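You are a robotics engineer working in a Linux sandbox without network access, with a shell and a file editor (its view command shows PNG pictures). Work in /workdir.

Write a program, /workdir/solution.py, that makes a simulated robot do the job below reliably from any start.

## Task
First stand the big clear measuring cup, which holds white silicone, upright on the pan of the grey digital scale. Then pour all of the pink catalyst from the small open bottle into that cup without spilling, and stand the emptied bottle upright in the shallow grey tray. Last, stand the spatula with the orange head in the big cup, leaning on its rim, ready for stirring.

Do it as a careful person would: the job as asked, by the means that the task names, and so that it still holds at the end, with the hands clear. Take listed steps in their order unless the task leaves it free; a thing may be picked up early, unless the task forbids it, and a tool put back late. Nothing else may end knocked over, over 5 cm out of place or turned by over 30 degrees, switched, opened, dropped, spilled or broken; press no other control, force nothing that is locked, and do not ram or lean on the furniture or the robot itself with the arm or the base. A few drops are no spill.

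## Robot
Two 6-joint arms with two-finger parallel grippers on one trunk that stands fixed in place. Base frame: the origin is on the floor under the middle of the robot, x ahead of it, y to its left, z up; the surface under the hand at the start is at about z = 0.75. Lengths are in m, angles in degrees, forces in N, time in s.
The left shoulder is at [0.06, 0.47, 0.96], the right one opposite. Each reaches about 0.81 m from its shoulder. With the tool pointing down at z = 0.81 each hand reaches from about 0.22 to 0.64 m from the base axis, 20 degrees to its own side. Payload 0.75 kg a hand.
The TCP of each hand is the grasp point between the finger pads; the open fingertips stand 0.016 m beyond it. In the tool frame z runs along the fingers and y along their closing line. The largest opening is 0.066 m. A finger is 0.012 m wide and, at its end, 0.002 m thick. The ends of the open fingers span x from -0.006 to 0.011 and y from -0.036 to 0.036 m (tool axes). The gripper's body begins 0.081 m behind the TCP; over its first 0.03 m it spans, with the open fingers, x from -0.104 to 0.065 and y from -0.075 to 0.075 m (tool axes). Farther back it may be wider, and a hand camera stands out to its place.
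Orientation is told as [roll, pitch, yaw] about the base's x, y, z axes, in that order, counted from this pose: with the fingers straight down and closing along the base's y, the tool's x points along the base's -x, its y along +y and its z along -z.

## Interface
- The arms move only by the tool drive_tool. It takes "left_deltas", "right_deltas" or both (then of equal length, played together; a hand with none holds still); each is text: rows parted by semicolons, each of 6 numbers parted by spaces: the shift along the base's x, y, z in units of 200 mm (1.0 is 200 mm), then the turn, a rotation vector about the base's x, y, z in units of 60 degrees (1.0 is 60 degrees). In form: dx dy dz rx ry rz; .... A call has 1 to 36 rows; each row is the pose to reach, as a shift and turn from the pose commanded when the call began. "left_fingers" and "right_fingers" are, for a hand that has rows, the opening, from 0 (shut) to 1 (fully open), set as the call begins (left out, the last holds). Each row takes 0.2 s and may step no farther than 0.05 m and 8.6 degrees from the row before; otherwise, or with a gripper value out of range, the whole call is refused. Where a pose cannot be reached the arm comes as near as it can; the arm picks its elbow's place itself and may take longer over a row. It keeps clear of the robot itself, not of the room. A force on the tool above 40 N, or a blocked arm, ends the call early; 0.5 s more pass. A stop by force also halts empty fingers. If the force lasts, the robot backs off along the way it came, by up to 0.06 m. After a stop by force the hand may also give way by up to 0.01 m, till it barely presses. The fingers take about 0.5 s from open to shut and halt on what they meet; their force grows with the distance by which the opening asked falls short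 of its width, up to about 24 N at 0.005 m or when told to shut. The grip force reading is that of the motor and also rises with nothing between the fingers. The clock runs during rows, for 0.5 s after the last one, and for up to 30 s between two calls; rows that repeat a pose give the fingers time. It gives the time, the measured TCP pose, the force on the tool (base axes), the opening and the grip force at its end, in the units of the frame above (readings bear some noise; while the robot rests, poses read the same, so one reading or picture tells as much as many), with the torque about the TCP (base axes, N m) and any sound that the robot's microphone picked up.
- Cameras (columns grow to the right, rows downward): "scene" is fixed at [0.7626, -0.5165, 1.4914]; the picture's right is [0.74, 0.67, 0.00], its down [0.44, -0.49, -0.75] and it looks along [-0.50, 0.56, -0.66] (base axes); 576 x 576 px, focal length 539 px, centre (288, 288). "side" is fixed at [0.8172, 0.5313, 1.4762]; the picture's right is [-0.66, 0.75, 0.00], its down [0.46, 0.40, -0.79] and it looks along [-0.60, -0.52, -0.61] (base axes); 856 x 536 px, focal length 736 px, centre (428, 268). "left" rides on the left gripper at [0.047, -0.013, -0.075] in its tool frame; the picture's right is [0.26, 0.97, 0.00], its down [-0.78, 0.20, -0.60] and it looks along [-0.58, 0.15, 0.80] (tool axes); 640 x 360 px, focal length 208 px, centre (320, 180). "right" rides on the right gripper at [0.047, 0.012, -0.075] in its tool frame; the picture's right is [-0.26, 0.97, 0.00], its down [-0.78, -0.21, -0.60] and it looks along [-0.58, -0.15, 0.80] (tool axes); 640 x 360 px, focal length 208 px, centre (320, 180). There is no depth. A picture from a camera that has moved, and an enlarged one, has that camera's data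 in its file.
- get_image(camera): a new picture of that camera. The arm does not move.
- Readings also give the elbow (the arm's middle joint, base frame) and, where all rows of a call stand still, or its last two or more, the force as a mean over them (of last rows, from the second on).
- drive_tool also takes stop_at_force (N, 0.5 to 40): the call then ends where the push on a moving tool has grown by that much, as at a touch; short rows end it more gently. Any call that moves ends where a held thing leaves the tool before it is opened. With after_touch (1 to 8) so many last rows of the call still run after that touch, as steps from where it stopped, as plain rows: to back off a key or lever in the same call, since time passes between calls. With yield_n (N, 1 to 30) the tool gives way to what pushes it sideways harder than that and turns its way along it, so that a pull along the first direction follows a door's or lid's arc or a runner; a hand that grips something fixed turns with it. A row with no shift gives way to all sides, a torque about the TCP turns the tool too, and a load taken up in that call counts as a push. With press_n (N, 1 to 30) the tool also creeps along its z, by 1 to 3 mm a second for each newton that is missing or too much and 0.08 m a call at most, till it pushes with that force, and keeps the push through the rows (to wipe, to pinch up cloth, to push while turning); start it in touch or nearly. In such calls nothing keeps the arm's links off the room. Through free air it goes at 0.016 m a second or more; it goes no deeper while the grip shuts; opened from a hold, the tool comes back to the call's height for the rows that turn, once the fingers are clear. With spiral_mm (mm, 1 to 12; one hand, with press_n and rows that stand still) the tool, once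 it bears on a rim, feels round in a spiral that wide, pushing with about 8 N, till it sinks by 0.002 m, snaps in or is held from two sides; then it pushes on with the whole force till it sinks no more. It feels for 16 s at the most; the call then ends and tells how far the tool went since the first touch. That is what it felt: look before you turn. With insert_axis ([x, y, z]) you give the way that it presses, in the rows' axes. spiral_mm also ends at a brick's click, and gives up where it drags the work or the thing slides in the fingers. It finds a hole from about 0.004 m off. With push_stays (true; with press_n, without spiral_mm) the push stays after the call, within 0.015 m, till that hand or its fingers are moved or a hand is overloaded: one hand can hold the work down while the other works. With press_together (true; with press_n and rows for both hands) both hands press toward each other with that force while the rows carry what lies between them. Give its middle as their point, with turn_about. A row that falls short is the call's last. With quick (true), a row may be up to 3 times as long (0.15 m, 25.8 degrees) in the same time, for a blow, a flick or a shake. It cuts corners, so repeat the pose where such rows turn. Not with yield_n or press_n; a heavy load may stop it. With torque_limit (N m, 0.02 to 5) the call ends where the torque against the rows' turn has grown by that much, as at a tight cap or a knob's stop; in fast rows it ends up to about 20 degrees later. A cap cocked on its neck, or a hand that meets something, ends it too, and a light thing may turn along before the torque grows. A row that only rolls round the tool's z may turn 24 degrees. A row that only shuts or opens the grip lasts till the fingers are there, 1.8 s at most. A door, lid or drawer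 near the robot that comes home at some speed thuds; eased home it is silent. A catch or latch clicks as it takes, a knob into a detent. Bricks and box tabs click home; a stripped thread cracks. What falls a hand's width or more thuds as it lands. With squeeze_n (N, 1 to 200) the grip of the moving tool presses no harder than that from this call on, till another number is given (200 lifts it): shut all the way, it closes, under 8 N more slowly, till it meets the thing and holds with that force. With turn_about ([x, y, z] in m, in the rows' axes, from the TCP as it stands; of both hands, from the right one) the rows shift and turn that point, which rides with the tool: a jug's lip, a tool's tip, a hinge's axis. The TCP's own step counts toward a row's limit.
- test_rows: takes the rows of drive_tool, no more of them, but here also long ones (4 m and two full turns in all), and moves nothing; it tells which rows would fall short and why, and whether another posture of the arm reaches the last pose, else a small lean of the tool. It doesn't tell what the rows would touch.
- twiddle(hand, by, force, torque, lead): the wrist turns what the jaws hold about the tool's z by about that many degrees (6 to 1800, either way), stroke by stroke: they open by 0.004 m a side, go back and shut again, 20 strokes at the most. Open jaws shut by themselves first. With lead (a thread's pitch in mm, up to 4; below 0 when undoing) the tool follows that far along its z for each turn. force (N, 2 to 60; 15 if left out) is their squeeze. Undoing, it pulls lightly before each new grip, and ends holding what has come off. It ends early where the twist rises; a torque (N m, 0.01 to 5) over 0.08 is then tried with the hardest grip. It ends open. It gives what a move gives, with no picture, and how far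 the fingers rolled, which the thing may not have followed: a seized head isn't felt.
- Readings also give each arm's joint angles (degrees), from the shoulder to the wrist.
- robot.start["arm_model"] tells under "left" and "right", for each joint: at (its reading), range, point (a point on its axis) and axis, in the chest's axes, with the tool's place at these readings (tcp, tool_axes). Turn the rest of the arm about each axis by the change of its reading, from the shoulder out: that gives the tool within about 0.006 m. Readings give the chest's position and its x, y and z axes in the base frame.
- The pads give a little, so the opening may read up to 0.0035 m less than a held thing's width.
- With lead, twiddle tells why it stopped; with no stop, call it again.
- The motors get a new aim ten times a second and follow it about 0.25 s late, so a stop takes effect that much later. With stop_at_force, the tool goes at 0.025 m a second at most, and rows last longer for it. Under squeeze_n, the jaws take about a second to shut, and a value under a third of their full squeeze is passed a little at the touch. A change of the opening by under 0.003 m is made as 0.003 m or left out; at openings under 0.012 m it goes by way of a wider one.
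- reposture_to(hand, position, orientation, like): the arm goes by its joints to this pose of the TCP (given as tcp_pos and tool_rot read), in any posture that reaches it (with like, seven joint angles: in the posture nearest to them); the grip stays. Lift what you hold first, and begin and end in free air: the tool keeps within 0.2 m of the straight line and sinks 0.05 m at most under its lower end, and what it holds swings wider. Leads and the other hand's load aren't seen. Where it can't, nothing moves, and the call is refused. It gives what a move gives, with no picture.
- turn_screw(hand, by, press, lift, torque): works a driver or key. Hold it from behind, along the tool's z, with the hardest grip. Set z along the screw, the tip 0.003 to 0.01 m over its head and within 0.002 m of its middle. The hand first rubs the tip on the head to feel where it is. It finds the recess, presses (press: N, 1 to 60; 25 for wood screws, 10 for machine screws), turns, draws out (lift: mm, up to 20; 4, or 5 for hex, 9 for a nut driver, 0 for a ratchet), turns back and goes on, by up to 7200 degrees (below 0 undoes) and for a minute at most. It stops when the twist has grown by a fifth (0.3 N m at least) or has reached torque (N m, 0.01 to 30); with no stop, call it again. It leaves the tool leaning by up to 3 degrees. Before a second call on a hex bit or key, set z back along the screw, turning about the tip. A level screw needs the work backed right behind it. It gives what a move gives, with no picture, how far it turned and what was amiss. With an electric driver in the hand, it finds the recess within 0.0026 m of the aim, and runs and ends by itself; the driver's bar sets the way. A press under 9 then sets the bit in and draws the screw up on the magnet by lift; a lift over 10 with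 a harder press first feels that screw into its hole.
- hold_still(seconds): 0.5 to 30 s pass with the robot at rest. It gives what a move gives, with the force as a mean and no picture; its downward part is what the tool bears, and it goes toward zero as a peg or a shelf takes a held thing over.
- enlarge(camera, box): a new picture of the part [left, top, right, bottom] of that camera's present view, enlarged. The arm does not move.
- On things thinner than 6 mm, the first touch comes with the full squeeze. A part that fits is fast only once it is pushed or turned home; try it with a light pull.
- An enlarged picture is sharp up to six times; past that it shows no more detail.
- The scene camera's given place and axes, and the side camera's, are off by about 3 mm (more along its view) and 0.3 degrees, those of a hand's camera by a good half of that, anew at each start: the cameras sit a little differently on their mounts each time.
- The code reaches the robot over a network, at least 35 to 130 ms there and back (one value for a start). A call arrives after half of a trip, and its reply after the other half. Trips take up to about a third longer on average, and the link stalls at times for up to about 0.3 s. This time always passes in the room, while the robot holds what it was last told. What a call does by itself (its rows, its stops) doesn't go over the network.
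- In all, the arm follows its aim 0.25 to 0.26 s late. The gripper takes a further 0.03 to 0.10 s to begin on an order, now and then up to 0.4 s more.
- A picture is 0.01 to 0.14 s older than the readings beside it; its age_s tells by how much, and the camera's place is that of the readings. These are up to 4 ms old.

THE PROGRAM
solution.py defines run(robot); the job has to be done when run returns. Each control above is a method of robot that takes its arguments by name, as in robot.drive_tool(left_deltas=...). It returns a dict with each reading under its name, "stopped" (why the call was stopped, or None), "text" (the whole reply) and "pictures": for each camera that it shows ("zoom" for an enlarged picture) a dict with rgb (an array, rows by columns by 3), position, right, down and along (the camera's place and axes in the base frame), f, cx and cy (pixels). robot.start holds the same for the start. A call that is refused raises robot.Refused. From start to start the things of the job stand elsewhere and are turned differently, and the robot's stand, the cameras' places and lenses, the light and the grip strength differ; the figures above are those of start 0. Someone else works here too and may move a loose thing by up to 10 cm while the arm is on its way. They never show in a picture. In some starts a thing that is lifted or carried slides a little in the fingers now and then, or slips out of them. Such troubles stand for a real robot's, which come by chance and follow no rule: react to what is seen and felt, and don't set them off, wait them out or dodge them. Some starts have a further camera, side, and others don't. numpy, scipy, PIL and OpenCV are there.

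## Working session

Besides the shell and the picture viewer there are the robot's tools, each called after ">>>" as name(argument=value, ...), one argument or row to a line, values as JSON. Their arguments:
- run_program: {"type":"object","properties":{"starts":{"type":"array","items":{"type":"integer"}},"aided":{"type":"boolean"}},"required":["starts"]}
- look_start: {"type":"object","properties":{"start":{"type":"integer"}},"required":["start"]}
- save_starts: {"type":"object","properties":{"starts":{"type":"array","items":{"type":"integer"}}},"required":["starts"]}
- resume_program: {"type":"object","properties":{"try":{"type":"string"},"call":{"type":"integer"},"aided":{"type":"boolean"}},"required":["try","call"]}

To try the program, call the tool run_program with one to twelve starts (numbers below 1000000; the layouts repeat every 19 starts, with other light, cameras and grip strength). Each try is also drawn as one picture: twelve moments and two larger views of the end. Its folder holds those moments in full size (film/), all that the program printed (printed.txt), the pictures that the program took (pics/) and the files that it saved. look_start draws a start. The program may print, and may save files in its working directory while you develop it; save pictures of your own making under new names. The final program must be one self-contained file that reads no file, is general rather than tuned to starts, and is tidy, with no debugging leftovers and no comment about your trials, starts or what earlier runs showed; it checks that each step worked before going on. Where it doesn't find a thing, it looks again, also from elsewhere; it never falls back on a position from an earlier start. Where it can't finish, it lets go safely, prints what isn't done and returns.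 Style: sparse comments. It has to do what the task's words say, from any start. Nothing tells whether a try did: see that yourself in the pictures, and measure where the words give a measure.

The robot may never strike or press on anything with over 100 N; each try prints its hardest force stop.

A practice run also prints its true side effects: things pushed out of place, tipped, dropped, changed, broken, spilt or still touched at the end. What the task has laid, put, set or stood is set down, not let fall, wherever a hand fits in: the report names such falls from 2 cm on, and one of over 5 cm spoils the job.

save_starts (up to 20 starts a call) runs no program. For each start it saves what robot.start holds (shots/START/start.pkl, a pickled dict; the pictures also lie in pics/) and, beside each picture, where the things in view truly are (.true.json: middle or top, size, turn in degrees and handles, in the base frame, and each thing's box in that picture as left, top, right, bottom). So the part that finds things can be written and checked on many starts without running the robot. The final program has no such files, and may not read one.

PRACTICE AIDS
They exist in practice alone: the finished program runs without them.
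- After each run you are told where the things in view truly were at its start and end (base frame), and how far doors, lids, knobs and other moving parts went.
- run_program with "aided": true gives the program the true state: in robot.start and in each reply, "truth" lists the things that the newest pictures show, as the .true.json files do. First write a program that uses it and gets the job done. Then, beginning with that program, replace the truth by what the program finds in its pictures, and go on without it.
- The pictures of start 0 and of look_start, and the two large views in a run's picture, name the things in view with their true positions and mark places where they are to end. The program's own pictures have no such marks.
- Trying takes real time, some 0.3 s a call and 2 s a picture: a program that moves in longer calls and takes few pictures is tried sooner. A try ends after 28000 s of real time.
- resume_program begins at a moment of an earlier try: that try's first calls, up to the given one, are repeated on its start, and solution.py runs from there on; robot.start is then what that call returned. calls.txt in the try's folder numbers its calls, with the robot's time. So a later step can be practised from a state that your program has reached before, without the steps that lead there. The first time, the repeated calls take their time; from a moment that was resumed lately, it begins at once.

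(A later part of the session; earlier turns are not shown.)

```bash
cd /workdir; cat > data.py <<'E'
import json,glob,pickle,os
import numpy as np
STARTS=sorted(int(s) for s in os.listdir('/workdir/shots'))
def load(s):
    d=pickle.load(open(f'/workdir/shots/{s}/start.pkl','rb'))
    th={}; boxes={}
    for f in glob.glob(f'/workdir/shots/{s}/pics/*.true.json'):
        cam=f.split('_')[-1].split('.')[0]
        for t in json.load(open(f))['things']:
            th[t['name']]=t
            if 'box' in t: boxes[cam,t['name']]=t['box']
    return d,th,boxes
E
python3 -c "
from data import *
for s in sorted(STARTS,key=lambda s:(s%19,s)):
    d,th,b=load(s)
    p=d['pictures']
    g=lambda n:(th[n]['centre'][:2],th[n]['yaw']) if n in th else None
    print(s%19,s,p['scene']['position'].round(2),p['scene']['f'],p['side']['position'].round(2) if 'side' in p else None,g('big measuring cup'),g('catalyst bottle'),g('digital scale'),[n for n in th if ('scene',n) not in b and n!='scale pan'])
"
```

```text
0 0 [ 0.76 -0.52  1.49] 538.7 [0.82 0.53 1.48] ([0.358, 0.287], -55.0) ([0.46, -0.197], -126.0) ([0.37, 0.1], -90.0) []
0 19 [0.74 0.38 1.65] 607.8 [ 0.91 -0.85  2.21] ([0.358, 0.287], -55.0) ([0.46, -0.197], -126.0) ([0.37, 0.1], -90.0) ['silicone can cap']
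0 38 [0.72 0.59 1.51] 630.1 [ 0.88 -0.47  1.41] ([0.358, 0.287], -55.0) ([0.46, -0.197], -126.0) ([0.37, 0.1], -90.0) ['silicone can cap']
0 1007 [0.78 0.65 1.93] 791.3 [0.84 0.08 1.66] ([0.358, 0.287], -55.0) ([0.46, -0.197], -126.0) ([0.37, 0.1], -90.0) []
1 1 [0.53 0.77 1.46] 716.7 [0.78 0.28 1.7 ] ([0.449, 0.359], 70.0) ([0.414, -0.042], 171.0) ([0.37, 0.1], -90.0) ['silicone can cap']
1 20 [ 0.72 -0.64  1.52] 531.6 [0.67 0.62 1.52] ([0.449, 0.359], 70.0) ([0.414, -0.042], 171.0) ([0.37, 0.1], -90.0) ['used stick with cured rubber on it']
1 1008 [ 0.87 -0.48  1.46] 580.9 [ 0.34 -0.77  1.42] ([0.449, 0.359], 70.0) ([0.414, -0.042], 171.0) ([0.37, 0.1], -90.0) []
2 2 [ 0.83 -0.58  1.55] 509.7 [0.8  0.96 1.76] ([0.363, 0.437], 78.0) ([0.539, -0.015], -154.0) ([0.37, 0.15], -90.0) []
2 21 [ 0.54 -0.71  1.58] 558.9 [0.9  0.47 1.6 ] ([0.363, 0.437], 78.0) ([0.539, -0.015], -154.0) ([0.37, 0.15], -90.0) ['hot glue stick', 'used stick with cured rubber on it']
2 1009 [ 0.53 -0.9   1.9 ] 745.9 [ 0.9  -0.36  1.66] ([0.363, 0.437], 78.0) ([0.539, -0.015], -154.0) ([0.37, 0.15], -90.0) ['hot glue stick', 'used stick with cured rubber on it']
3 3 [ 0.87 -0.6   1.44] 560.8 [-0.34  0.53  1.44] ([0.283, 0.321], -17.0) ([0.47, -0.04], -135.0) ([0.32, 0.05], -90.0) []
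3 22 [ 0.36 -0.84  1.47] 530.7 [0.82 0.67 1.92] ([0.283, 0.321], -17.0) ([0.47, -0.04], -135.0) ([0.32, 0.05], -90.0) []
3 1010 [0.53 0.72 1.49] 662.0 [ 0.86 -0.24  1.69] ([0.283, 0.321], -17.0) ([0.47, -0.04], -135.0) ([0.32, 0.05], -90.0) []
4 4 [ 0.93 -0.28  1.67] 562.7 [0.71 0.67 1.67] ([0.468, 0.412], 40.0) ([0.502, -0.075], -4.0) ([0.42, 0.15], -90.0) []
4 23 [ 0.33 -0.53  1.74] 515.9 [0.95 0.07 1.74] ([0.468, 0.412], 40.0) ([0.502, -0.075], -4.0) ([0.42, 0.15], -90.0) []
4 1011 [ 0.75 -0.65  1.48] 507.5 [0.87 0.74 2.  ] ([0.468, 0.412], 40.0) ([0.502, -0.075], -4.0) ([0.42, 0.15], -90.0) []
5 5 [0.93 0.17 1.68] 623.9 [0.8  0.77 1.9 ] ([0.517, 0.29], -73.0) ([0.593, -0.148], 74.0) ([0.47, 0.1], -90.0) []
5 24 [0.65 0.67 1.55] 748.4 [ 0.85 -0.48  1.56] ([0.517, 0.29], -73.0) ([0.593, -0.148], 75.0) ([0.47, 0.1], -90.0) []
5 1012 [ 0.84 -0.5   1.55] 547.0 [0.71 0.74 1.42] ([0.517, 0.29], -73.0) ([0.593, -0.148], 74.0) ([0.47, 0.1], -90.0) []
6 6 [ 0.34 -0.75  1.5 ] 570.6 [ 0.95 -0.23  1.57] ([0.443, 0.26], 70.0) ([0.454, -0.047], -75.0) ([0.42, 0.1], -90.0) []
6 25 [ 0.73 -0.51  1.59] 541.2 [0.71 0.35 1.7 ] ([0.443, 0.26], 70.0) ([0.454, -0.047], -75.0) ([0.42, 0.1], -90.0) []
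6 1013 [0.66 0.49 1.65] 687.5 [ 0.89 -0.16  1.65] ([0.443, 0.26], 71.0) ([0.454, -0.047], -75.0) ([0.42, 0.1], -90.0) []
7 7 [0.63 0.4  1.73] 587.4 [ 0.4  -0.62  1.73] ([0.404, 0.28], -14.0) ([0.495, -0.13], -125.0) ([0.37, 0.1], -90.0) []
7 26 [ 0.69 -0.65  1.61] 494.3 [0.9  0.32 1.61] ([0.404, 0.28], -14.0) ([0.495, -0.13], -125.0) ([0.37, 0.1], -90.0) []
7 1014 [ 0.6  -0.68  1.63] 488.6 [0.7  0.38 1.72] ([0.404, 0.28], -14.0) ([0.495, -0.13], -125.0) ([0.37, 0.1], -90.0) ['scale power key']
8 8 [ 0.68 -0.58  1.64] 564.0 [0.75 0.49 1.54] ([0.486, 0.244], 167.0) ([0.544, -0.073], -124.0) ([0.37, 0.05], -90.0) []
8 27 [ 0.42 -0.61  1.69] 491.7 [0.57 0.66 1.42] ([0.486, 0.244], 167.0) ([0.544, -0.073], -124.0) ([0.37, 0.05], -90.0) []
8 1015 [ 0.69 -0.78  1.42] 559.9 [0.83 0.44 1.52] ([0.486, 0.244], 167.0) ([0.544, -0.073], -124.0) ([0.37, 0.05], -90.0) []
9 9 [ 0.9  -0.43  1.57] 452.8 [-0.3   0.38  1.57] ([0.302, 0.36], -105.0) ([0.506, 0.091], 121.0) ([0.37, 0.15], -90.0) ['scale power key']
9 28 [0.89 0.53 1.44] 577.3 [ 0.83 -0.59  2.  ] ([0.302, 0.36], -105.0) ([0.506, 0.091], 121.0) ([0.37, 0.15], -90.0) []
9 1016 [ 0.86 -0.35  1.65] 459.1 [0.62 0.53 1.65] ([0.302, 0.36], -105.0) ([0.506, 0.091], 121.0) None []
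10 10 [ 0.76 -0.5   1.63] 497.8 [0.59 0.59 1.63] ([0.322, 0.272], 116.0) ([0.425, -0.048], 72.0) ([0.37, 0.1], -90.0) []
10 29 [0.62 0.45 1.72] 607.0 [ 0.71 -0.59  1.58] ([0.322, 0.272], 116.0) ([0.425, -0.048], 73.0) ([0.37, 0.1], -90.0) []
10 1017 [ 0.9  -0.33  1.62] 567.4 [0.76 0.79 1.87] ([0.322, 0.272], 116.0) ([0.425, -0.048], 73.0) ([0.37, 0.1], -90.0) []
11 11 [0.9  0.41 1.47] 693.3 [ 0.76 -0.63  1.47] ([0.516, 0.272], -69.0) ([0.501, -0.09], 34.0) ([0.37, 0.1], -90.0) ['silicone can cap']
11 30 [0.85 0.36 1.56] 684.3 [ 0.71 -0.58  1.56] ([0.516, 0.272], -69.0) ([0.501, -0.09], 34.0) ([0.37, 0.1], -90.0) ['silicone can cap']
11 1018 [ 0.76 -0.69  1.4 ] 579.8 [0.84 0.76 2.3 ] ([0.516, 0.272], -69.0) ([0.501, -0.09], 34.0) ([0.37, 0.1], -90.0) []
12 12 [ 0.85 -0.44  1.68] 493.9 [0.56 0.54 1.71] ([0.374, 0.285], -124.0) ([0.534, -0.045], -112.0) ([0.47, 0.1], -90.0) []
12 31 [0.74 0.63 1.56] 580.7 [ 1.02 -0.86  1.73] ([0.374, 0.285], -124.0) ([0.534, -0.045], -112.0) ([0.47, 0.1], -90.0) []
12 1019 [ 0.8  -0.72  1.46] 517.3 [0.24 0.76 1.5 ] ([0.374, 0.285], -124.0) ([0.534, -0.045], -112.0) ([0.47, 0.1], -90.0) []
13 13 [0.82 0.33 1.72] 574.9 [ 0.21 -0.54  1.75] ([0.497, 0.342], 44.0) ([0.542, -0.132], -103.0) ([0.42, 0.1], -90.0) []
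13 32 [ 0.24 -1.13  1.62] 759.2 [0.69 0.74 1.45] ([0.497, 0.342], 44.0) ([0.542, -0.132], -103.0) ([0.42, 0.1], -90.0) []
13 1001 [ 0.75 -0.55  1.63] 508.9 [0.41 0.72 1.59] ([0.497, 0.342], 44.0) ([0.542, -0.132], -103.0) ([0.42, 0.1], -90.0) []
13 1020 [0.29 0.72 1.59] 732.9 [ 0.35 -0.73  1.59] ([0.497, 0.342], 44.0) ([0.542, -0.132], -103.0) ([0.42, 0.1], -90.0) []
14 14 [0.7  0.46 1.71] 584.8 [ 0.85 -0.97  2.29] ([0.396, 0.301], -17.0) ([0.533, -0.089], -126.0) ([0.42, 0.1], -90.0) []
14 33 [0.3  0.77 1.51] 791.3 [ 0.86 -0.53  1.57] ([0.396, 0.301], -17.0) ([0.533, -0.089], -126.0) ([0.42, 0.1], -90.0) []
14 1002 [ 0.94 -0.55  1.46] 532.8 [0.73 0.46 1.69] ([0.396, 0.301], -17.0) ([0.533, -0.089], -126.0) ([0.42, 0.1], -90.0) []
15 15 [0.72 0.76 1.45] 641.3 [0.95 0.21 1.67] ([0.432, 0.336], -102.0) ([0.471, -0.156], -107.0) ([0.42, 0.05], -90.0) []
15 34 [0.87 0.61 1.5 ] 576.1 [ 0.87 -0.5   1.54] ([0.432, 0.336], -102.0) ([0.471, -0.156], -107.0) ([0.42, 0.05], -90.0) []
15 1003 [0.94 0.39 1.61] 553.4 [0.57 0.98 1.84] ([0.432, 0.336], -102.0) ([0.471, -0.156], -107.0) ([0.42, 0.05], -90.0) []
16 16 [0.58 0.7  1.44] 542.2 [ 0.9  -0.54  1.97] ([0.306, 0.301], 13.0) ([0.574, -0.036], 147.0) ([0.42, 0.1], -90.0) []
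16 35 [0.61 0.54 1.62] 551.7 [ 0.88 -0.65  1.92] ([0.306, 0.301], 13.0) ([0.574, -0.036], 147.0) ([0.42, 0.1], -90.0) []
16 1004 [ 0.73 -0.54  1.61] 535.4 [0.84 0.37 1.61] ([0.306, 0.301], 13.0) ([0.574, -0.036], 147.0) ([0.42, 0.1], -90.0) []
17 17 [0.6  0.81 1.5 ] 634.5 [ 0.87 -0.49  1.5 ] ([0.315, 0.381], 43.0) ([0.491, -0.134], -101.0) ([0.37, 0.1], -90.0) []
17 36 [ 0.92 -0.44  1.49] 641.6 [0.81 0.69 1.49] ([0.315, 0.381], 43.0) ([0.491, -0.134], -101.0) ([0.37, 0.1], -90.0) []
17 1005 [0.9  0.75 1.91] 791.3 [ 0.7  -0.74  1.91] ([0.315, 0.381], 43.0) ([0.491, -0.134], -101.0) ([0.37, 0.1], -90.0) []
18 18 [0.82 0.45 1.54] 670.6 [ 0.78 -0.49  1.52] ([0.433, 0.278], 108.0) ([0.562, -0.004], -70.0) ([0.42, 0.1], -90.0) []
18 37 [ 0.42 -0.57  1.61] 523.8 [0.93 0.38 1.48] ([0.433, 0.278], 108.0) ([0.562, -0.004], -70.0) ([0.42, 0.1], -90.0) []
18 1006 [ 0.79 -0.37  1.61] 603.4 [0.59 0.82 1.86] ([0.433, 0.278], 108.0) ([0.562, -0.004], -70.0) ([0.42, 0.1], -90.0) []
```

```bash
cd /workdir; cat > util.py <<'E'
import json,cv2,numpy as np
def loadpic(path):
    p=json.load(open(path.replace('.png','')+'.json'))
    for k in ('position','right','down','along'): p[k]=np.array(p[k])
    p['rgb']=cv2.imread(path.replace('.png','')+'.png')[:,:,::-1].copy()
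    return p
def proj(p,X):
    d=np.asarray(X,float)-p['position']
    z=d@p['along']
    return np.stack([p['cx']+p['f']*(d@p['right'])/z,p['cy']+p['f']*(d@p['down'])/z],-1)
def ortho(p,c,z,half,res):
    n=int(2*half/res)
    g=(np.arange(n)-n/2)*res
    X=np.stack(np.broadcast_arrays(c[0]+g[None,:],c[1]-g[:,None],z),-1)
    uv=(proj(p,X)-0.5).astype(np.float32)
    return cv2.remap(p['rgb'],uv[...,0],uv[...,1],cv2.INTER_LINEAR)
def upright(p,c,half,res):
    n=int(2*half/res)
    g=(np.arange(n)-n/2)*res
    v=np.array(c)-p['position']; v[2]=0; v/=np.linalg.norm(v); s=np.array([v[1],-v[0],0])
    X=np.array(c)+g[None,:,None]*s-g[:,None,None]*np.array([0,0,1.])
    uv=(proj(p,X)-0.5).astype(np.float32)
    return cv2.remap(p['rgb'],uv[...,0],uv[...,1],cv2.INTER_LINEAR)
def grid(im,step):
    im=im.copy(); n=im.shape[0]
    for k in range(-20,21):
        q=int(n/2+k*step)
        if 0<=q<n:
            col=(255,0,0) if k==0 else (0,0,255) if k%5==0 else (0,160,0)
            im[q,::4]=col; im[::4,q]=col
    return im
def save(name,ims,cols=3):
    h=max(i.shape[0] for i in ims); w=max(i.shape[1] for i in ims)
    ims=[np.pad(i,((0,h-i.shape[0]),(0,w-i.shape[1]),(0,0))) for i in ims]
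    while len(ims)%cols: ims.append(ims[0]*0)
    cv2.imwrite('/workdir/my/'+name+'.png',np.vstack([np.hstack(ims[k:k+cols]) for k in range(0,len(ims),cols)])[:,:,::-1])
E
python3 -c "
from util import *
P=lambda i:loadpic(f'runs/002_start0/pics/00{i}_zoom')
ims=[grid(upright(P(1),[.358,.287,.81],.09,.0003),.01/.0003),grid(upright(P(2),[.46,-.197,.81],.09,.0003),.01/.0003),grid(upright(P(6),[.46,-.197,.81],.09,.0003),.01/.0003),
grid(ortho(P(3),[.29,-.08],.772,.12,.0004),25),grid(ortho(P(4),[.366,-.273],.756,.12,.0004),25),grid(ortho(P(9),[.37,.1],.775,.12,.0004),25)]
save('z',ims)
"
```

```text
(no output)
```

View /workdir/my/z.png

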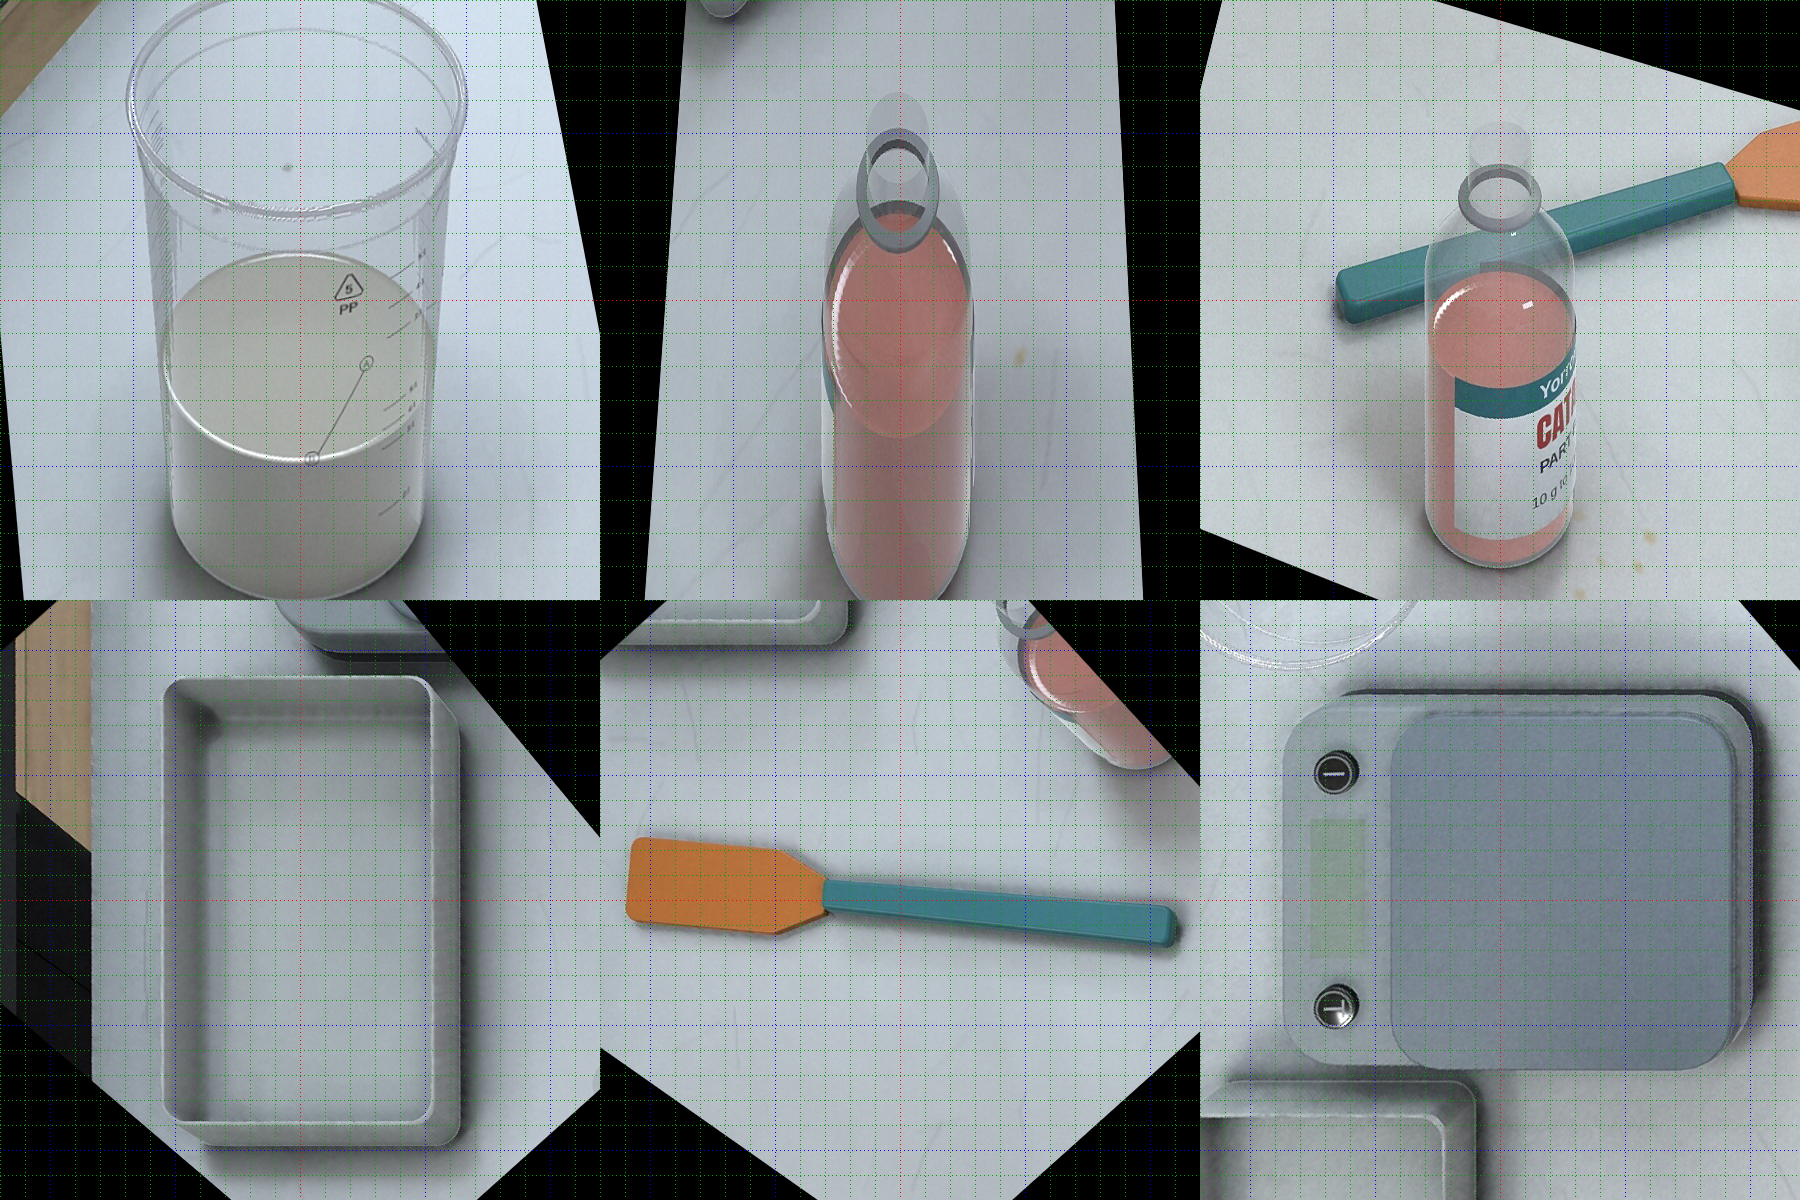

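```bash
cd /workdir; mkdir -p src; cat > src/m0.py <<'E'
import numpy as np, pickle
from scipy.spatial.transform import Rotation as Rot
UP=np.array([0,0,1.])
DOWN=np.diag([-1.,1,-1])
def rot(axis,deg): return Rot.from_rotvec(np.radians(deg)*np.asarray(axis,float)).as_matrix()
def unit(v): return np.asarray(v,float)/np.linalg.norm(v)
class Arm:
    def __init__(s,robot,side,log):
        s.robot,s.side,s.log=robot,side,log
        s.shoulder=np.array(robot.start['chest position'])+robot.start['arm_model'][side]['point'][1]
        s.read(robot.start)
        s.cp,s.cR=s.p.copy(),DOWN.copy()
    def read(s,r):
        s.last=r
        s.p=np.array(r[s.side+'_tcp_pos'])
        s.R=Rot.from_euler('xyz',r[s.side+'_tool_rot'],degrees=True).as_matrix()@DOWN
        s.width=r[s.side+'_gripper_width']; s.q=np.array(r[s.side+'_joint angles'])
    def heading(s,p): return np.degrees(np.arctan2(p[1]-s.shoulder[1],p[0]-s.shoulder[0]))
    def frame(s,p,pitch,roll):
        return rot(UP,s.heading(p))@rot([0,1,0],pitch-90)@DOWN@rot(UP,roll)
    def angles(s,p,R):
        M=rot(UP,-s.heading(p))@R
        pitch=np.degrees(np.arctan2(-M[2,2],M[0,2]))
        N=(rot([0,1,0],pitch-90)@DOWN).T@M
        return pitch,np.degrees(np.arctan2(N[1,0],N[0,0]))
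    def follow(s,poses,tag='',**kw):
        for k in range(0,len(poses),36):
            part=poses[k:k+36]
            rows=[np.r_[(p-s.cp)/.2,Rot.from_matrix(R@s.cR.T).as_rotvec(degrees=True)/60] for p,R in part]
            if 'fingers' in kw: kw[s.side+'_fingers']=kw.pop('fingers')
            r=s.robot.drive_tool(**{s.side+'_deltas':'; '.join(' '.join(f'{v:.5f}' for v in row) for row in rows)},**kw)
            s.read(r); s.cp,s.cR=part[-1]
            e=Rot.from_matrix(s.R@s.cR.T).as_rotvec(degrees=True)
            print(tag,s.side,'t',r['t'],'p',s.p,'err',((s.p-s.cp)*1000).round(1),e.round(1),'F',r[s.side+'_contact_force'],'w',s.width,r[s.side+'_finger_force'],'q',s.q,r['stopped'],{k:v for k,v in r.items() if not any(x in k for x in ('left','right','chest','truth','pictures','text','stopped')) and k!='t'})
            s.log.append((tag,s.side,s.cp,s.cR,{k:v for k,v in r.items() if k!='pictures'}))
            if r['stopped']:
                s.cp,s.cR=s.p.copy(),s.R.copy(); return r
        return r
    def go(s,p,pitch=None,roll=None,step=.03,turn=7,tag='',**kw):
        p=np.array(p,float); p0=s.cp; a0=np.array(s.angles(p0,s.cR))
        a1=np.array([a0[0] if pitch is None else pitch,a0[1] if roll is None else roll])
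        sw=abs(s.heading(p)-s.heading(p0))
        n=int(np.ceil(max(np.linalg.norm(p-p0)/step,(np.linalg.norm(a1-a0)+sw)/turn,1)*1.5))+1
        u=np.arange(1,n+1)/n; u=u*u*(3-2*u)
        return s.follow([(p0+(p-p0)*t,s.frame(p0+(p-p0)*t,*(a0+(a1-a0)*t))) for t in u],tag=tag,**kw)
    def grip(s,f,n=5,**kw): return s.follow([(s.cp,s.cR)]*n,tag='grip',fingers=f,**kw)
def proj(p,X):
    d=np.asarray(X,float)-p['position']; z=d@p['along']
    return np.array([p['cx']+p['f']*(d@p['right'])/z,p['cy']+p['f']*(d@p['down'])/z]), z
class Exp:
    def __init__(s,robot):
        s.robot=robot; s.log=[]; s.L=Arm(robot,'left',s.log); s.R=Arm(robot,'right',s.log); s.n=len(robot.start['pictures'])and 0
        s.tr={}; s.upd(robot.start)
    def upd(s,r):
        for t in r.get('truth',[]): s.tr[t['name']]=t
    def snap(s,tag,cam,at=None,half=.15):
        if at is None: r=s.robot.get_image(camera=cam)
        else:
            p=s.robot.start['pictures'][cam]; uv,z=proj(p,at); h=half*p['f']/z; H,W=p['rgb'].shape[:2]
            u=np.clip(uv[0],h,W-h); v=np.clip(uv[1],h,H-h)
            r=s.robot.enlarge(camera=cam,box=[int(u-h),int(v-h),int(u+h),int(v+h)])
        s.upd(r); s.n+=1
        print('PIC',s.n,tag,cam,[(t['name'],t['centre'],t['tilt']) for t in r.get('truth',[]) if t['name'] in ('big measuring cup','catalyst bottle','mixing spatula')])
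        s.log.append(('pic',tag,s.n,cam,(s.L.p,s.L.R,s.L.q),(s.R.p,s.R.R,s.R.q),r.get('truth')))
    def done(s): pickle.dump(s.log,open('log.pkl','wb'))
E
cat > src/e1.py <<'E'
def run(robot):
    E=Exp(robot); L,R=E.L,E.R
    try:
        cup=np.array(E.tr['big measuring cup']['centre']); pan=np.array(E.tr['scale pan']['top'])
        R.go([.30,-.35,1.1],90,0,tag='park')
        def at(c,z):
            h=unit([*(c-L.shoulder)[:2],0]); return np.array([*(c-h*.0455)[:2],z])
        L.go(at(cup,1.0),90,90,tag='high'); E.snap('high','left')
        L.go(at(cup,.91),90,90,tag='hover',fingers=.6); E.snap('hover','left'); E.snap('hover','scene',L.p)
        L.go(at(cup,.85),step=.01,tag='down'); E.snap('down','left'); E.snap('down','scene',L.p,.1)
        L.grip(0,n=8); E.snap('gripped','left'); E.snap('gripped','scene',L.p,.1)
        L.go(at(cup,.905),step=.01,tag='lift'); E.snap('lift','left'); E.snap('lift','scene',L.p,.1); E.snap('lift','side',L.p,.1)
        L.go(at(pan,.905),step=.02,tag='carry'); E.snap('carry','left'); E.snap('carry','scene',L.p,.12)
        for z in (.89,.885,.88,.875,.87):
            L.go(at(pan,z),step=.005,tag='lower'); E.snap('lower','left')
        L.grip(.6); E.snap('open','left')
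        L.go(at(pan,.97),step=.015,tag='up'); E.snap('up','left')
        L.go([.3,.45,1.1],90,0,tag='park'); E.snap('end','scene')
        b=np.array(E.tr['catalyst bottle']['centre']); h=unit([*(b-R.shoulder)[:2],0])
        g=np.array([b[0],b[1],.812])
        R.go(g-h*.08+UP*.15,28,0,tag='high'); E.snap('high','right')
        R.go(g-h*.07+UP*.01,28,0,tag='pre'); E.snap('pre','right'); E.snap('pre','scene',R.p-h*.05,.17); E.snap('pre','side',R.p-h*.05,.17)
        R.go(g-h*.03,step=.01,tag='near'); E.snap('near','right')
        R.go(g+h*.003,step=.01,tag='at'); E.snap('at','right'); E.snap('at','scene',R.p,.1); E.snap('at','side',R.p,.1)
        R.grip(0,n=8); E.snap('grip','right')
        R.go(g+UP*.13,step=.015,tag='lift'); E.snap('lift','right'); E.snap('lift','scene',R.p,.15)
    finally: E.done()
E
cat src/m0.py src/e1.py > solution.py
```

```text
(no output)
```

>>> run_program(
  starts=[0],
  aided=true,
)

```text
start 0: the program ran to its end; ended at 61 s after 52 calls; force stops 0; side effects: none; picture: runs/005_start0/film.png
truly, at the start (base frame, m): big measuring cup middle [0.358, 0.287, 0.811], turned -55.0 degrees; scale pan top [0.392, 0.1, 0.775], turned -88.0 degrees; catalyst bottle middle [0.46, -0.197, 0.804], turned -126.0 degrees; drying tray middle [0.29, -0.08, 0.761], turned -90.0 degrees; mixing spatula middle [0.366, -0.273, 0.754], turned 175.0 degrees; scale tare key middle [0.301, 0.053, 0.772], slid to -0.0 (shut 0.0, open 0.002); scale power key middle [0.301, 0.147, 0.772], slid to -0.0 (shut 0.0, open 0.002); digital scale middle [0.37, 0.1, 0.762], turned -90.0 degrees; silicone can cap middle [0.61, -0.236, 0.92], turned -82.0 degrees
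truly, at the end (base frame, m): big measuring cup middle [0.391, 0.105, 0.836], turned -69.0 degrees; scale pan top [0.392, 0.1, 0.775], turned -88.0 degrees; catalyst bottle middle [0.46, -0.197, 0.804], turned -126.0 degrees; drying tray middle [0.29, -0.08, 0.761], turned -90.0 degrees; mixing spatula middle [0.366, -0.273, 0.754], turned 175.0 degrees; silicone can cap middle [0.61, -0.236, 0.92], turned -82.0 degrees; can of silicone middle [0.615, -0.268, 0.843], turned -82.0 degrees; catalyst bottle cap middle [0.58, -0.14, 0.757], turned -90.0 degrees; small measuring cup middle [0.58, -0.425, 0.788], turned -70.0 degrees; wooden mixing stick middle [0.701, -0.399, 0.827], turned 102.0 degrees; scale tare key middle [0.301, 0.053, 0.772], slid to -0.0 (shut 0.0, open 0.002); wooden mixing stick middle [0.736, -0.415, 0.827], turned 18.0 degrees; scale power key middle [0.301, 0.147, 0.772], slid to -0.0 (shut 0.0, open 0.002); digital scale middle [0.37, 0.1, 0.762], turned -90.0 degrees
truly, parts that move: scale tare key slides from 0 (shut) to 2 (open) mm: -0 at the start, -0 to -0 on the way, -0 at the end; scale power key slides from 0 (shut) to 2 (open) mm: -0 at the start, -0 to -0 on the way, -0 at the end
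', [0.366, -0.273, 0.754], 0)]
pre right t 49.7 p [ 0.3818 -0.255   0.9763] err [-20.4 -18.5 154.3] [-4.4  6.3 -0.4] F [1.1, -1.3, 6.9] w 0.066 0.2 q [ 33.6 -15.1   0.  140.2  15.    0.7 -15.2] None {}
PIC 22 pre right [('big measuring cup', [0.391, 0.105, 0.836], 0), ('catalyst bottle', [0.46, -0.197, 0.804], 0), ('mixing spatula', [0.366, -0.273, 0.754], 0)]
PIC 23 pre scene [('big measuring cup', [0.391, 0.105, 0.836], 0), ('catalyst bottle', [0.46, -0.197, 0.804], 0), ('mixing spatula', [0.366, -0.273, 0.754], 0)]
PIC 24 pre side [('big measuring cup', [0.391, 0.105, 0.836], 0), ('catalyst bottle', [0.46, -0.197, 0.804], 0), ('mixing spatula', [0.366, -0.273, 0.754], 0)]
near right t 52.2 p [ 0.4113 -0.2351  0.961 ] err [-23.9 -21.2 149. ] [-4.9  6.9 -0.5] F [-9.4, -6.7, 2.7] w 0.066 0.2 q [ 33.8  -6.4   0.  134.5   3.7  -1.7  -3.9] None {}
PIC 25 near right [('big measuring cup', [0.391, 0.105, 0.836], 0), ('catalyst bottle', [0.46, -0.197, 0.804], 0), ('mixing spatula', [0.366, -0.273, 0.754], 0)]
at right t 54.1 p [ 0.4387 -0.2152  0.9616] err [-23.8 -19.9 149.6] [-4.5  6.4 -0.3] F [-10.2, -6.6, -1.0] w 0.066 0.1 q [ 33.9  -0.7   0.  128.   -2.5  -1.5   2.2] None {}
PIC 26 at right [('big measuring cup', [0.391, 0.105, 0.836], 0), ('catalyst bottle', [0.46, -0.197, 0.804], 0), ('mixing spatula', [0.366, -0.273, 0.754], 0)]
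PIC 27 at scene [('big measuring cup', [0.391, 0.105, 0.836], 0), ('catalyst bottle', [0.46, -0.197, 0.804], 0), ('mixing spatula', [0.366, -0.273, 0.754], 0)]
PIC 28 at side [('big measuring cup', [0.391, 0.105, 0.836], 0), ('catalyst bottle', [0.46, -0.197, 0.804], 0), ('mixing spatula', [0.366, -0.273, 0.754], 0)]
grip right t 57.1 p [ 0.4391 -0.2155  0.9613] err [-23.4 -20.2 149.3] [-4.9  6.6 -0.2] F [-5.0, -3.0, 3.8] w 0.0 18.9 q [ 33.8  -0.6   0.  127.8  -4.5  -1.    4.1] None {}
PIC 29 grip right [('big measuring cup', [0.391, 0.105, 0.836], 0), ('catalyst bottle', [0.46, -0.197, 0.804], 0), ('mixing spatula', [0.366, -0.273, 0.754], 0)]
lift right t 60.8 p [ 0.4408 -0.2155  1.0767] err [-19.2 -18.5 134.7] [-5.5  7.9 -0.7] F [1.3, 0.5, -9.6] w 0.0 18.2 q [ 33.8  -9.9   0.  112.8  -0.5  24.8   0.3] None {}
PIC 30 lift right [('big measuring cup', [0.391, 0.105, 0.836], 0), ('catalyst bottle', [0.46, -0.197, 0.804], 0), ('mixing spatula', [0.366, -0.273, 0.754], 0)]
PIC 31 lift scene [('big measuring cup', [0.391, 0.105, 0.836], 0), ('catalyst bottle', [0.46, -0.197, 0.804], 0), ('mixing spatula', [0.366, -0.273, 0.754], 0)]
```

```bash
cd /workdir; cut -c1-260 runs/005_start0/printed.txt | sed 's/big measuring //; s/catalyst //; s/mixing //'
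```

```text
park right t 5.0 p [ 0.3014 -0.3497  1.1029] err [1.4 0.3 2.9] [-0.2  1.3 -0.2] F [10.1, 6.3, 8.4] w 0.066 0.1 q [ 26.2 -15.7   0.   98.5   0.4  98.5  -0.2] None {}
high left t 12.6 p [0.3179 0.311  0.9983] err [-1.3  0.2 -1.7] [ 1.   1.8 -0. ] F [10.9, -7.5, 4.6] w 0.066 0.1 q [ 31.6  -7.9   0.  110.9   0.   79.1 -90. ] None {}
PIC 1 high left [('cup', [0.358, 0.287, 0.811], 0), ('bottle', [0.46, -0.197, 0.804], 0), ('spatula', [0.366, -0.273, 0.754], 0)]
hover left t 14.5 p [0.3176 0.3116 0.9171] err [-1.6  0.8  7.1] [ 0.1  0.5 -0.1] F [3.0, -2.3, 7.1] w 0.04 0.0 q [ 31.5  -3.3   0.  122.5   0.2  61.3 -90.3] None {}
PIC 2 hover left [('cup', [0.358, 0.287, 0.811], 0), ('bottle', [0.46, -0.197, 0.804], 0), ('spatula', [0.366, -0.273, 0.754], 0)]
PIC 3 hover scene [('cup', [0.358, 0.287, 0.811], 0), ('bottle', [0.46, -0.197, 0.804], 0), ('spatula', [0.366, -0.273, 0.754], 0)]
down left t 17.4 p [0.317  0.3123 0.8568] err [-2.2  1.5  6.8] [ 0.1  0.5 -0.1] F [2.0, -1.9, 6.0] w 0.04 0.0 q [ 31.5   3.7   0.  127.9   0.2  48.9 -90.5] None {}
PIC 4 down left [('cup', [0.358, 0.287, 0.811], 0), ('bottle', [0.46, -0.197, 0.804], 0), ('spatula', [0.366, -0.273, 0.754], 0)]
PIC 5 down scene [('cup', [0.358, 0.287, 0.811], 0), ('bottle', [0.46, -0.197, 0.804], 0), ('spatula', [0.366, -0.273, 0.754], 0)]
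grip left t 20.0 p [0.3174 0.312  0.8566] err [-1.8  1.2  6.6] [ 0.   0.4 -0.2] F [0.5, -1.0, 6.5] w 0.0045 24.5 q [ 31.5   3.8   0.  127.8   0.2  48.8 -90.5] None {}
PIC 6 gripped left [('cup', [0.356, 0.291, 0.811], 1), ('bottle', [0.46, -0.197, 0.804], 0), ('spatula', [0.366, -0.273, 0.754], 0)]
PIC 7 gripped scene [('cup', [0.356, 0.291, 0.811], 1), ('bottle', [0.46, -0.197, 0.804], 0), ('spatula', [0.366, -0.273, 0.754], 0)]
lift left t 22.8 p [0.3112 0.3153 0.8974] err [-8.   4.5 -7.6] [ 1.3  2.7 -0.3] F [-2.0, 0.7, -12.9] w 0.004 23.6 q [ 31.5  -1.    0.  124.1   0.2  59.9 -90.5] None {}
PIC 8 lift left [('cup', [0.343, 0.296, 0.846], 8), ('bottle', [0.46, -0.197, 0.804], 0), ('spatula', [0.366, -0.273, 0.754], 0)]
PIC 9 lift scene [('cup', [0.343, 0.296, 0.846], 8), ('bottle', [0.46, -0.197, 0.804], 0), ('spatula', [0.366, -0.273, 0.754], 0)]
PIC 10 lift side [('cup', [0.343, 0.296, 0.846], 8), ('bottle', [0.46, -0.197, 0.804], 0), ('spatula', [0.366, -0.273, 0.754], 0)]
carry left t 26.6 p [0.3579 0.14   0.9028] err [-3.7  6.1 -2.2] [1.  1.3 0.3] F [-12.0, 14.4, -4.2] w 0.004 24.1 q [ 47.8  22.9   0.   88.8   0.3  70.  -90.2] None {}
PIC 11 carry left [('cup', [0.384, 0.113, 0.852], 7), ('bottle', [0.46, -0.197, 0.804], 0), ('spatula', [0.366, -0.273, 0.754], 0)]
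PIC 12 carry scene [('cup', [0.384, 0.113, 0.852], 7), ('bottle', [0.46, -0.197, 0.804], 0), ('spatula', [0.366, -0.273, 0.754], 0)]
lower left t 28.6 p [0.3601 0.1369 0.892 ] err [-1.5  3.   2. ] [0.7 1.  0.2] F [3.4, -2.7, 3.8] w 0.004 24.3 q [ 47.9  24.    0.   89.2   0.3  68.  -90.2] None {}
PIC 13 lower left [('cup', [0.386, 0.11, 0.842], 6), ('bottle', [0.46, -0.197, 0.804], 0), ('spatula', [0.366, -0.273, 0.754], 0)]
lower left t 29.9 p [0.3603 0.1365 0.8894] err [-1.3  2.6  4.4] [0.5 0.8 0.2] F [2.5, -2.5, 6.2] w 0.004 23.9 q [ 47.9  24.2   0.   89.5   0.3  67.3 -90.2] None {}
PIC 14 lower left [('cup', [0.387, 0.109, 0.839], 6), ('bottle', [0.46, -0.197, 0.804], 0), ('spatula', [0.366, -0.273, 0.754], 0)]
lower left t 31.1 p [0.36   0.1367 0.8877] err [-1.6  2.8  7.7] [0.4 0.8 0.2] F [1.6, -0.5, 9.6] w 0.004 23.9 q [ 47.9  24.2   0.   89.8   0.3  66.8 -90.2] None {}
PIC 15 lower left [('cup', [0.387, 0.109, 0.839], 5), ('bottle', [0.46, -0.197, 0.804], 0), ('spatula', [0.366, -0.273, 0.754], 0)]
lower left t 32.4 p [0.3596 0.1369 0.8858] err [-2.   3.  10.8] [0.2 0.6 0.2] F [0.5, -1.4, 14.9] w 0.004 24.2 q [ 47.9  24.2   0.   90.2   0.3  66.3 -90.2] None {}
PIC 16 lower left [('cup', [0.388, 0.108, 0.838], 4), ('bottle', [0.46, -0.197, 0.804], 0), ('spatula', [0.366, -0.273, 0.754], 0)]
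lower left t 33.7 p [0.3607 0.1354 0.881 ] err [-0.9  1.5 11. ] [-0.1  0.3  0.2] F [2.9, -1.6, 14.9] w 0.0045 23.8 q [ 47.9  24.5   0.   90.6   0.3  65.  -90.2] None {}
PIC 17 lower left [('cup', [0.391, 0.105, 0.836], 0), ('bottle', [0.46, -0.197, 0.804], 0), ('spatula', [0.366, -0.273, 0.754], 0)]
grip left t 35.6 p [0.3597 0.1364 0.8753] err [-1.9  2.5  5.3] [0.2 0.6 0.2] F [2.3, -3.2, 5.3] w 0.0395 0.1 q [ 47.9  25.    0.   91.1   0.3  64.4 -90.2] None {}
PIC 18 open left [('cup', [0.391, 0.105, 0.836], 0), ('bottle', [0.46, -0.197, 0.804], 0), ('spatula', [0.366, -0.273, 0.754], 0)]
up left t 38.5 p [0.358  0.1382 0.9545] err [ -3.6   4.3 -15.5] [2.  2.2 0.1] F [-1.5, 2.1, -8.5] w 0.0395 0.1 q [ 47.9  21.    0.   81.4   0.3  80.5 -90.2] None {}
PIC 19 up left [('cup', [0.391, 0.105, 0.836], 0), ('bottle', [0.46, -0.197, 0.804], 0), ('spatula', [0.366, -0.273, 0.754], 0)]
park left t 45.1 p [0.2992 0.4506 1.097 ] err [-0.8  0.6 -3. ] [-0.3  1.6 -0.4] F [0.3, -1.1, -9.5] w 0.0395 0.2 q [  4.3 -21.    0.  104.3   0.4  98.4  -0.9] None {}
PIC 20 end scene [('cup', [0.391, 0.105, 0.836], 0), ('bottle', [0.46, -0.197, 0.804], 0), ('spatula', [0.366, -0.273, 0.754], 0)]
high right t 48.4 p [ 0.3809 -0.2562  0.9859] err [-13.  -14.1  23.9] [-4.2  6.1 -0.2] F [1.4, -0.5, 7.7] w 0.066 0.0 q [ 33.4 -16.7   0.  139.6  12.6   2.6 -13.2] None {}
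PIC 21 high right [('cup', [0.391, 0.105, 0.836], 0), ('bottle', [0.46, -0.197, 0.804], 0), ('spatula', [0.366, -0.273, 0.754], 0)]
pre right t 49.7 p [ 0.3818 -0.255   0.9763] err [-20.4 -18.5 154.3] [-4.4  6.3 -0.4] F [1.1, -1.3, 6.9] w 0.066 0.2 q [ 33.6 -15.1   0.  140.2  15.    0.7 -15.2] None {}
PIC 22 pre right [('cup', [0.391, 0.105, 0.836], 0), ('bottle', [0.46, -0.197, 0.804], 0), ('spatula', [0.366, -0.273, 0.754], 0)]
PIC 23 pre scene [('cup', [0.391, 0.105, 0.836], 0), ('bottle', [0.46, -0.197, 0.804], 0), ('spatula', [0.366, -0.273, 0.754], 0)]
PIC 24 pre side [('cup', [0.391, 0.105, 0.836], 0), ('bottle', [0.46, -0.197, 0.804], 0), ('spatula', [0.366, -0.273, 0.754], 0)]
near right t 52.2 p [ 0.4113 -0.2351  0.961 ] err [-23.9 -21.2 149. ] [-4.9  6.9 -0.5] F [-9.4, -6.7, 2.7] w 0.066 0.2 q [ 33.8  -6.4   0.  134.5   3.7  -1.7  -3.9] None {}
PIC 25 near right [('cup', [0.391, 0.105, 0.836], 0), ('bottle', [0.46, -0.197, 0.804], 0), ('spatula', [0.366, -0.273, 0.754], 0)]
at right t 54.1 p [ 0.4387 -0.2152  0.9616] err [-23.8 -19.9 149.6] [-4.5  6.4 -0.3] F [-10.2, -6.6, -1.0] w 0.066 0.1 q [ 33.9  -0.7   0.  128.   -2.5  -1.5   2.2] None {}
PIC 26 at right [('cup', [0.391, 0.105, 0.836], 0), ('bottle', [0.46, -0.197, 0.804], 0), ('spatula', [0.366, -0.273, 0.754], 0)]
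PIC 27 at scene [('cup', [0.391, 0.105, 0.836], 0), ('bottle', [0.46, -0.197, 0.804], 0), ('spatula', [0.366, -0.273, 0.754], 0)]
PIC 28 at side [('cup', [0.391, 0.105, 0.836], 0), ('bottle', [0.46, -0.197, 0.804], 0), ('spatula', [0.366, -0.273, 0.754], 0)]
grip right t 57.1 p [ 0.4391 -0.2155  0.9613] err [-23.4 -20.2 149.3] [-4.9  6.6 -0.2] F [-5.0, -3.0, 3.8] w 0.0 18.9 q [ 33.8  -0.6   0.  127.8  -4.5  -1.    4.1] None {}
PIC 29 grip right [('cup', [0.391, 0.105, 0.836], 0), ('bottle', [0.46, -0.197, 0.804], 0), ('spatula', [0.366, -0.273, 0.754], 0)]
lift right t 60.8 p [ 0.4408 -0.2155  1.0767] err [-19.2 -18.5 134.7] [-5.5  7.9 -0.7] F [1.3, 0.5, -9.6] w 0.0 18.2 q [ 33.8  -9.9   0.  112.8  -0.5  24.8   0.3] None {}
PIC 30 lift right [('cup', [0.391, 0.105, 0.836], 0), ('bottle', [0.46, -0.197, 0.804], 0), ('spatula', [0.366, -0.273, 0.754], 0)]
PIC 31 lift scene [('cup', [0.391, 0.105, 0.836], 0), ('bottle', [0.46, -0.197, 0.804], 0), ('spatula', [0.366, -0.273, 0.754], 0)]
```

View /workdir/runs/005_start0/film.png

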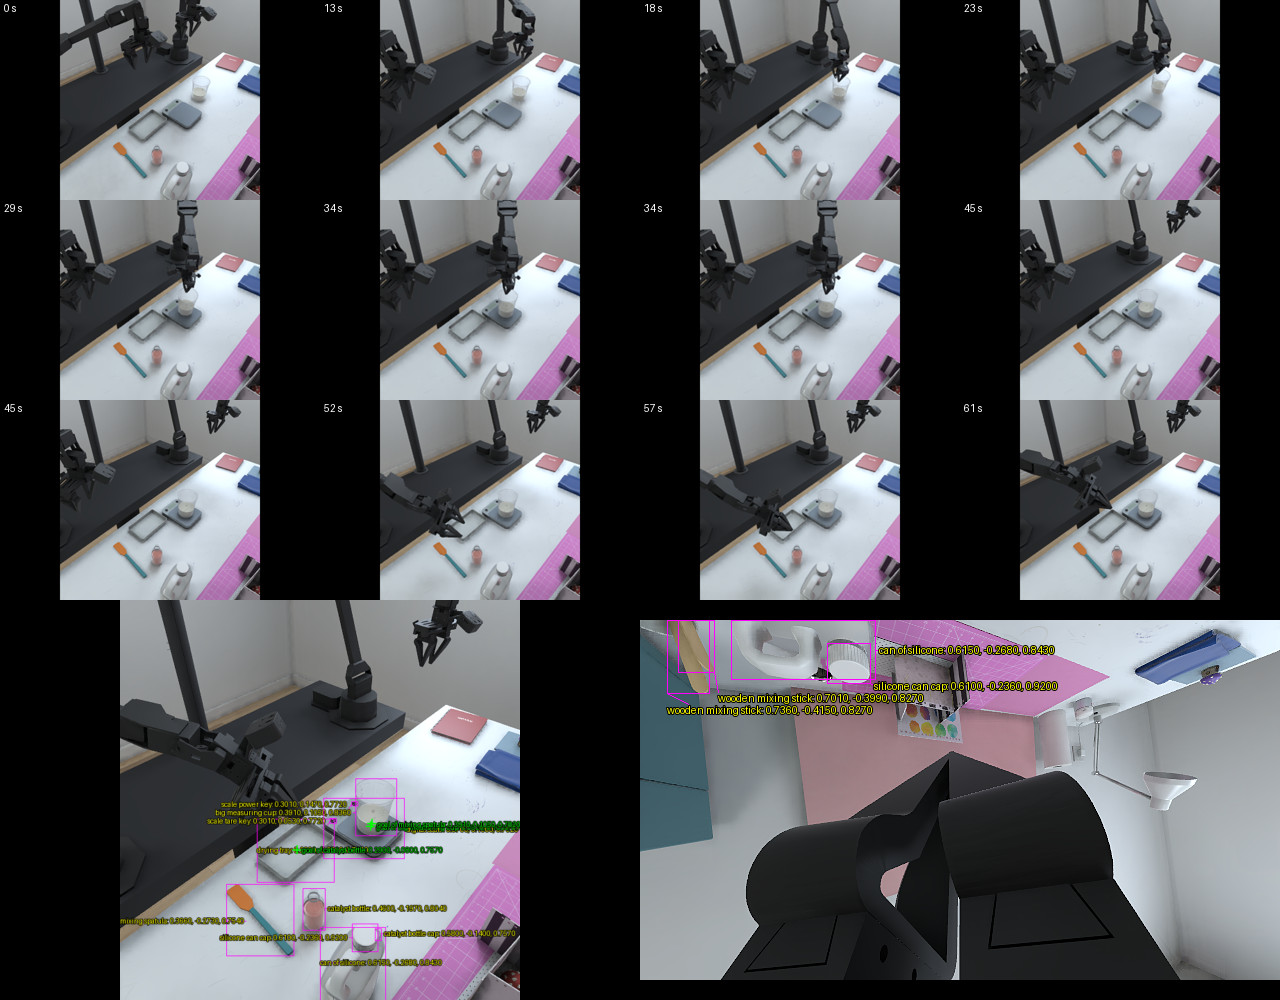

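```bash
cd /workdir; python3 -c "
import pickle
L=pickle.load(open('runs/005_start0/log.pkl','rb'))
for e in L:
    if e[0] in('high','pre') and e[1]=='right': print(e[4]['text']); print()
"
python3 -c "
from util import *
save('z',[loadpic(f'runs/005_start0/pics/{n}')['rgb'] for n in ['001_left','002_left','004_left','006_left','008_left','011_left']],2)
save('z2',[loadpic(f'runs/005_start0/pics/{n}')['rgb'][:,-700:] for n in ['005_zoom','009_zoom','010_zoom','023_zoom','027_zoom','028_zoom']],3)
"
```

```text
t: 48.4
left_tcp_pos: [0.2997, 0.4506, 1.0981]
left_tool_rot: [-0.4, 1.4, -5.2]
left_contact_force: [1.3, -2.0, -6.0]
left_moment: [0.06, -0.3, -0.01]
left_gripper_width: 0.0395
left_finger_force: 0.1
left_joint angles: [4.3, -21.1, 0.0, 104.1, 0.4, 98.4, -0.9]
left_elbow: [0.0081, 0.4739, 1.2609]
right_tcp_pos: [0.3809, -0.2562, 0.9859]
right_tool_rot: [-0.1, -54.6, 34.2]
right_contact_force: [1.4, -0.5, 7.7]
right_moment: [-0.21, 0.31, 0.07]
right_gripper_width: 0.066
right_finger_force: 0.0
right_joint angles: [33.4, -16.7, 0.0, 139.6, 12.6, 2.6, -13.2]
right_elbow: [0.036, -0.4858, 1.2639]
right hand out of reach, approached as far as the arm can: row 13 (row 13: the arm can't take that pose from this posture; short by 0.004 m and 1.0 degrees)
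right joints allow a turn about the tool's z of: [240.0, -190.0]
chest position: [0.0, -0.0, 0.96]
chest axes: [[1.0, 0.0, 0.0], [0.0, 1.0, 0.0], [0.0, 0.0, 1.0]]

t: 49.7
left_tcp_pos: [0.2997, 0.4506, 1.0984]
left_tool_rot: [-0.4, 1.3, -5.2]
left_contact_force: [1.6, -1.4, -5.9]
left_moment: [0.07, -0.27, 0.03]
left_gripper_width: 0.0395
left_finger_force: 0.0
left_joint angles: [4.3, -21.1, 0.0, 104.1, 0.4, 98.4, -0.9]
left_elbow: [0.0081, 0.4739, 1.2609]
right_tcp_pos: [0.3818, -0.255, 0.9763]
right_tool_rot: [-0.1, -54.3, 34.0]
right_contact_force: [1.1, -1.3, 6.9]
right_moment: [-0.2, 0.38, 0.09]
right_gripper_width: 0.066
right_finger_force: 0.2
right_joint angles: [33.6, -15.1, 0.0, 140.2, 15.0, 0.7, -15.2]
right_elbow: [0.0429, -0.4819, 1.265]
right hand out of reach, approached as far as the arm can: row 2 (row 2: the arm can't take that pose from this posture; short by 0.008 m and 1.0 degrees)
right joints allow a turn about the tool's z of: [350.0, -350.0]
chest position: [0.0, -0.0, 0.96]
chest axes: [[1.0, 0.0, 0.0], [0.0, 1.0, 0.0], [0.0, 0.0, 1.0]]
Traceback (most recent call last):
  File "<string>", line 3, in <module>
    save('z',[loadpic(f'runs/005_start0/pics/{n}')['rgb'] for n in ['001_left','002_left','004_left','006_left','008_left','011_left']],2)
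              ~~~~~~~^^^^^^^^^^^^^^^^^^^^^^^^^^^^^
  File "/workdir/util.py", line 3, in loadpic
    p=json.load(open(path.replace('.png','')+'.json'))
                ~~~~^^^^^^^^^^^^^^^^^^^^^^^^^^^^^^^^^
FileNotFoundError: [Errno 2] No such file or directory: 'runs/005_start0/pics/001_left.json'
```

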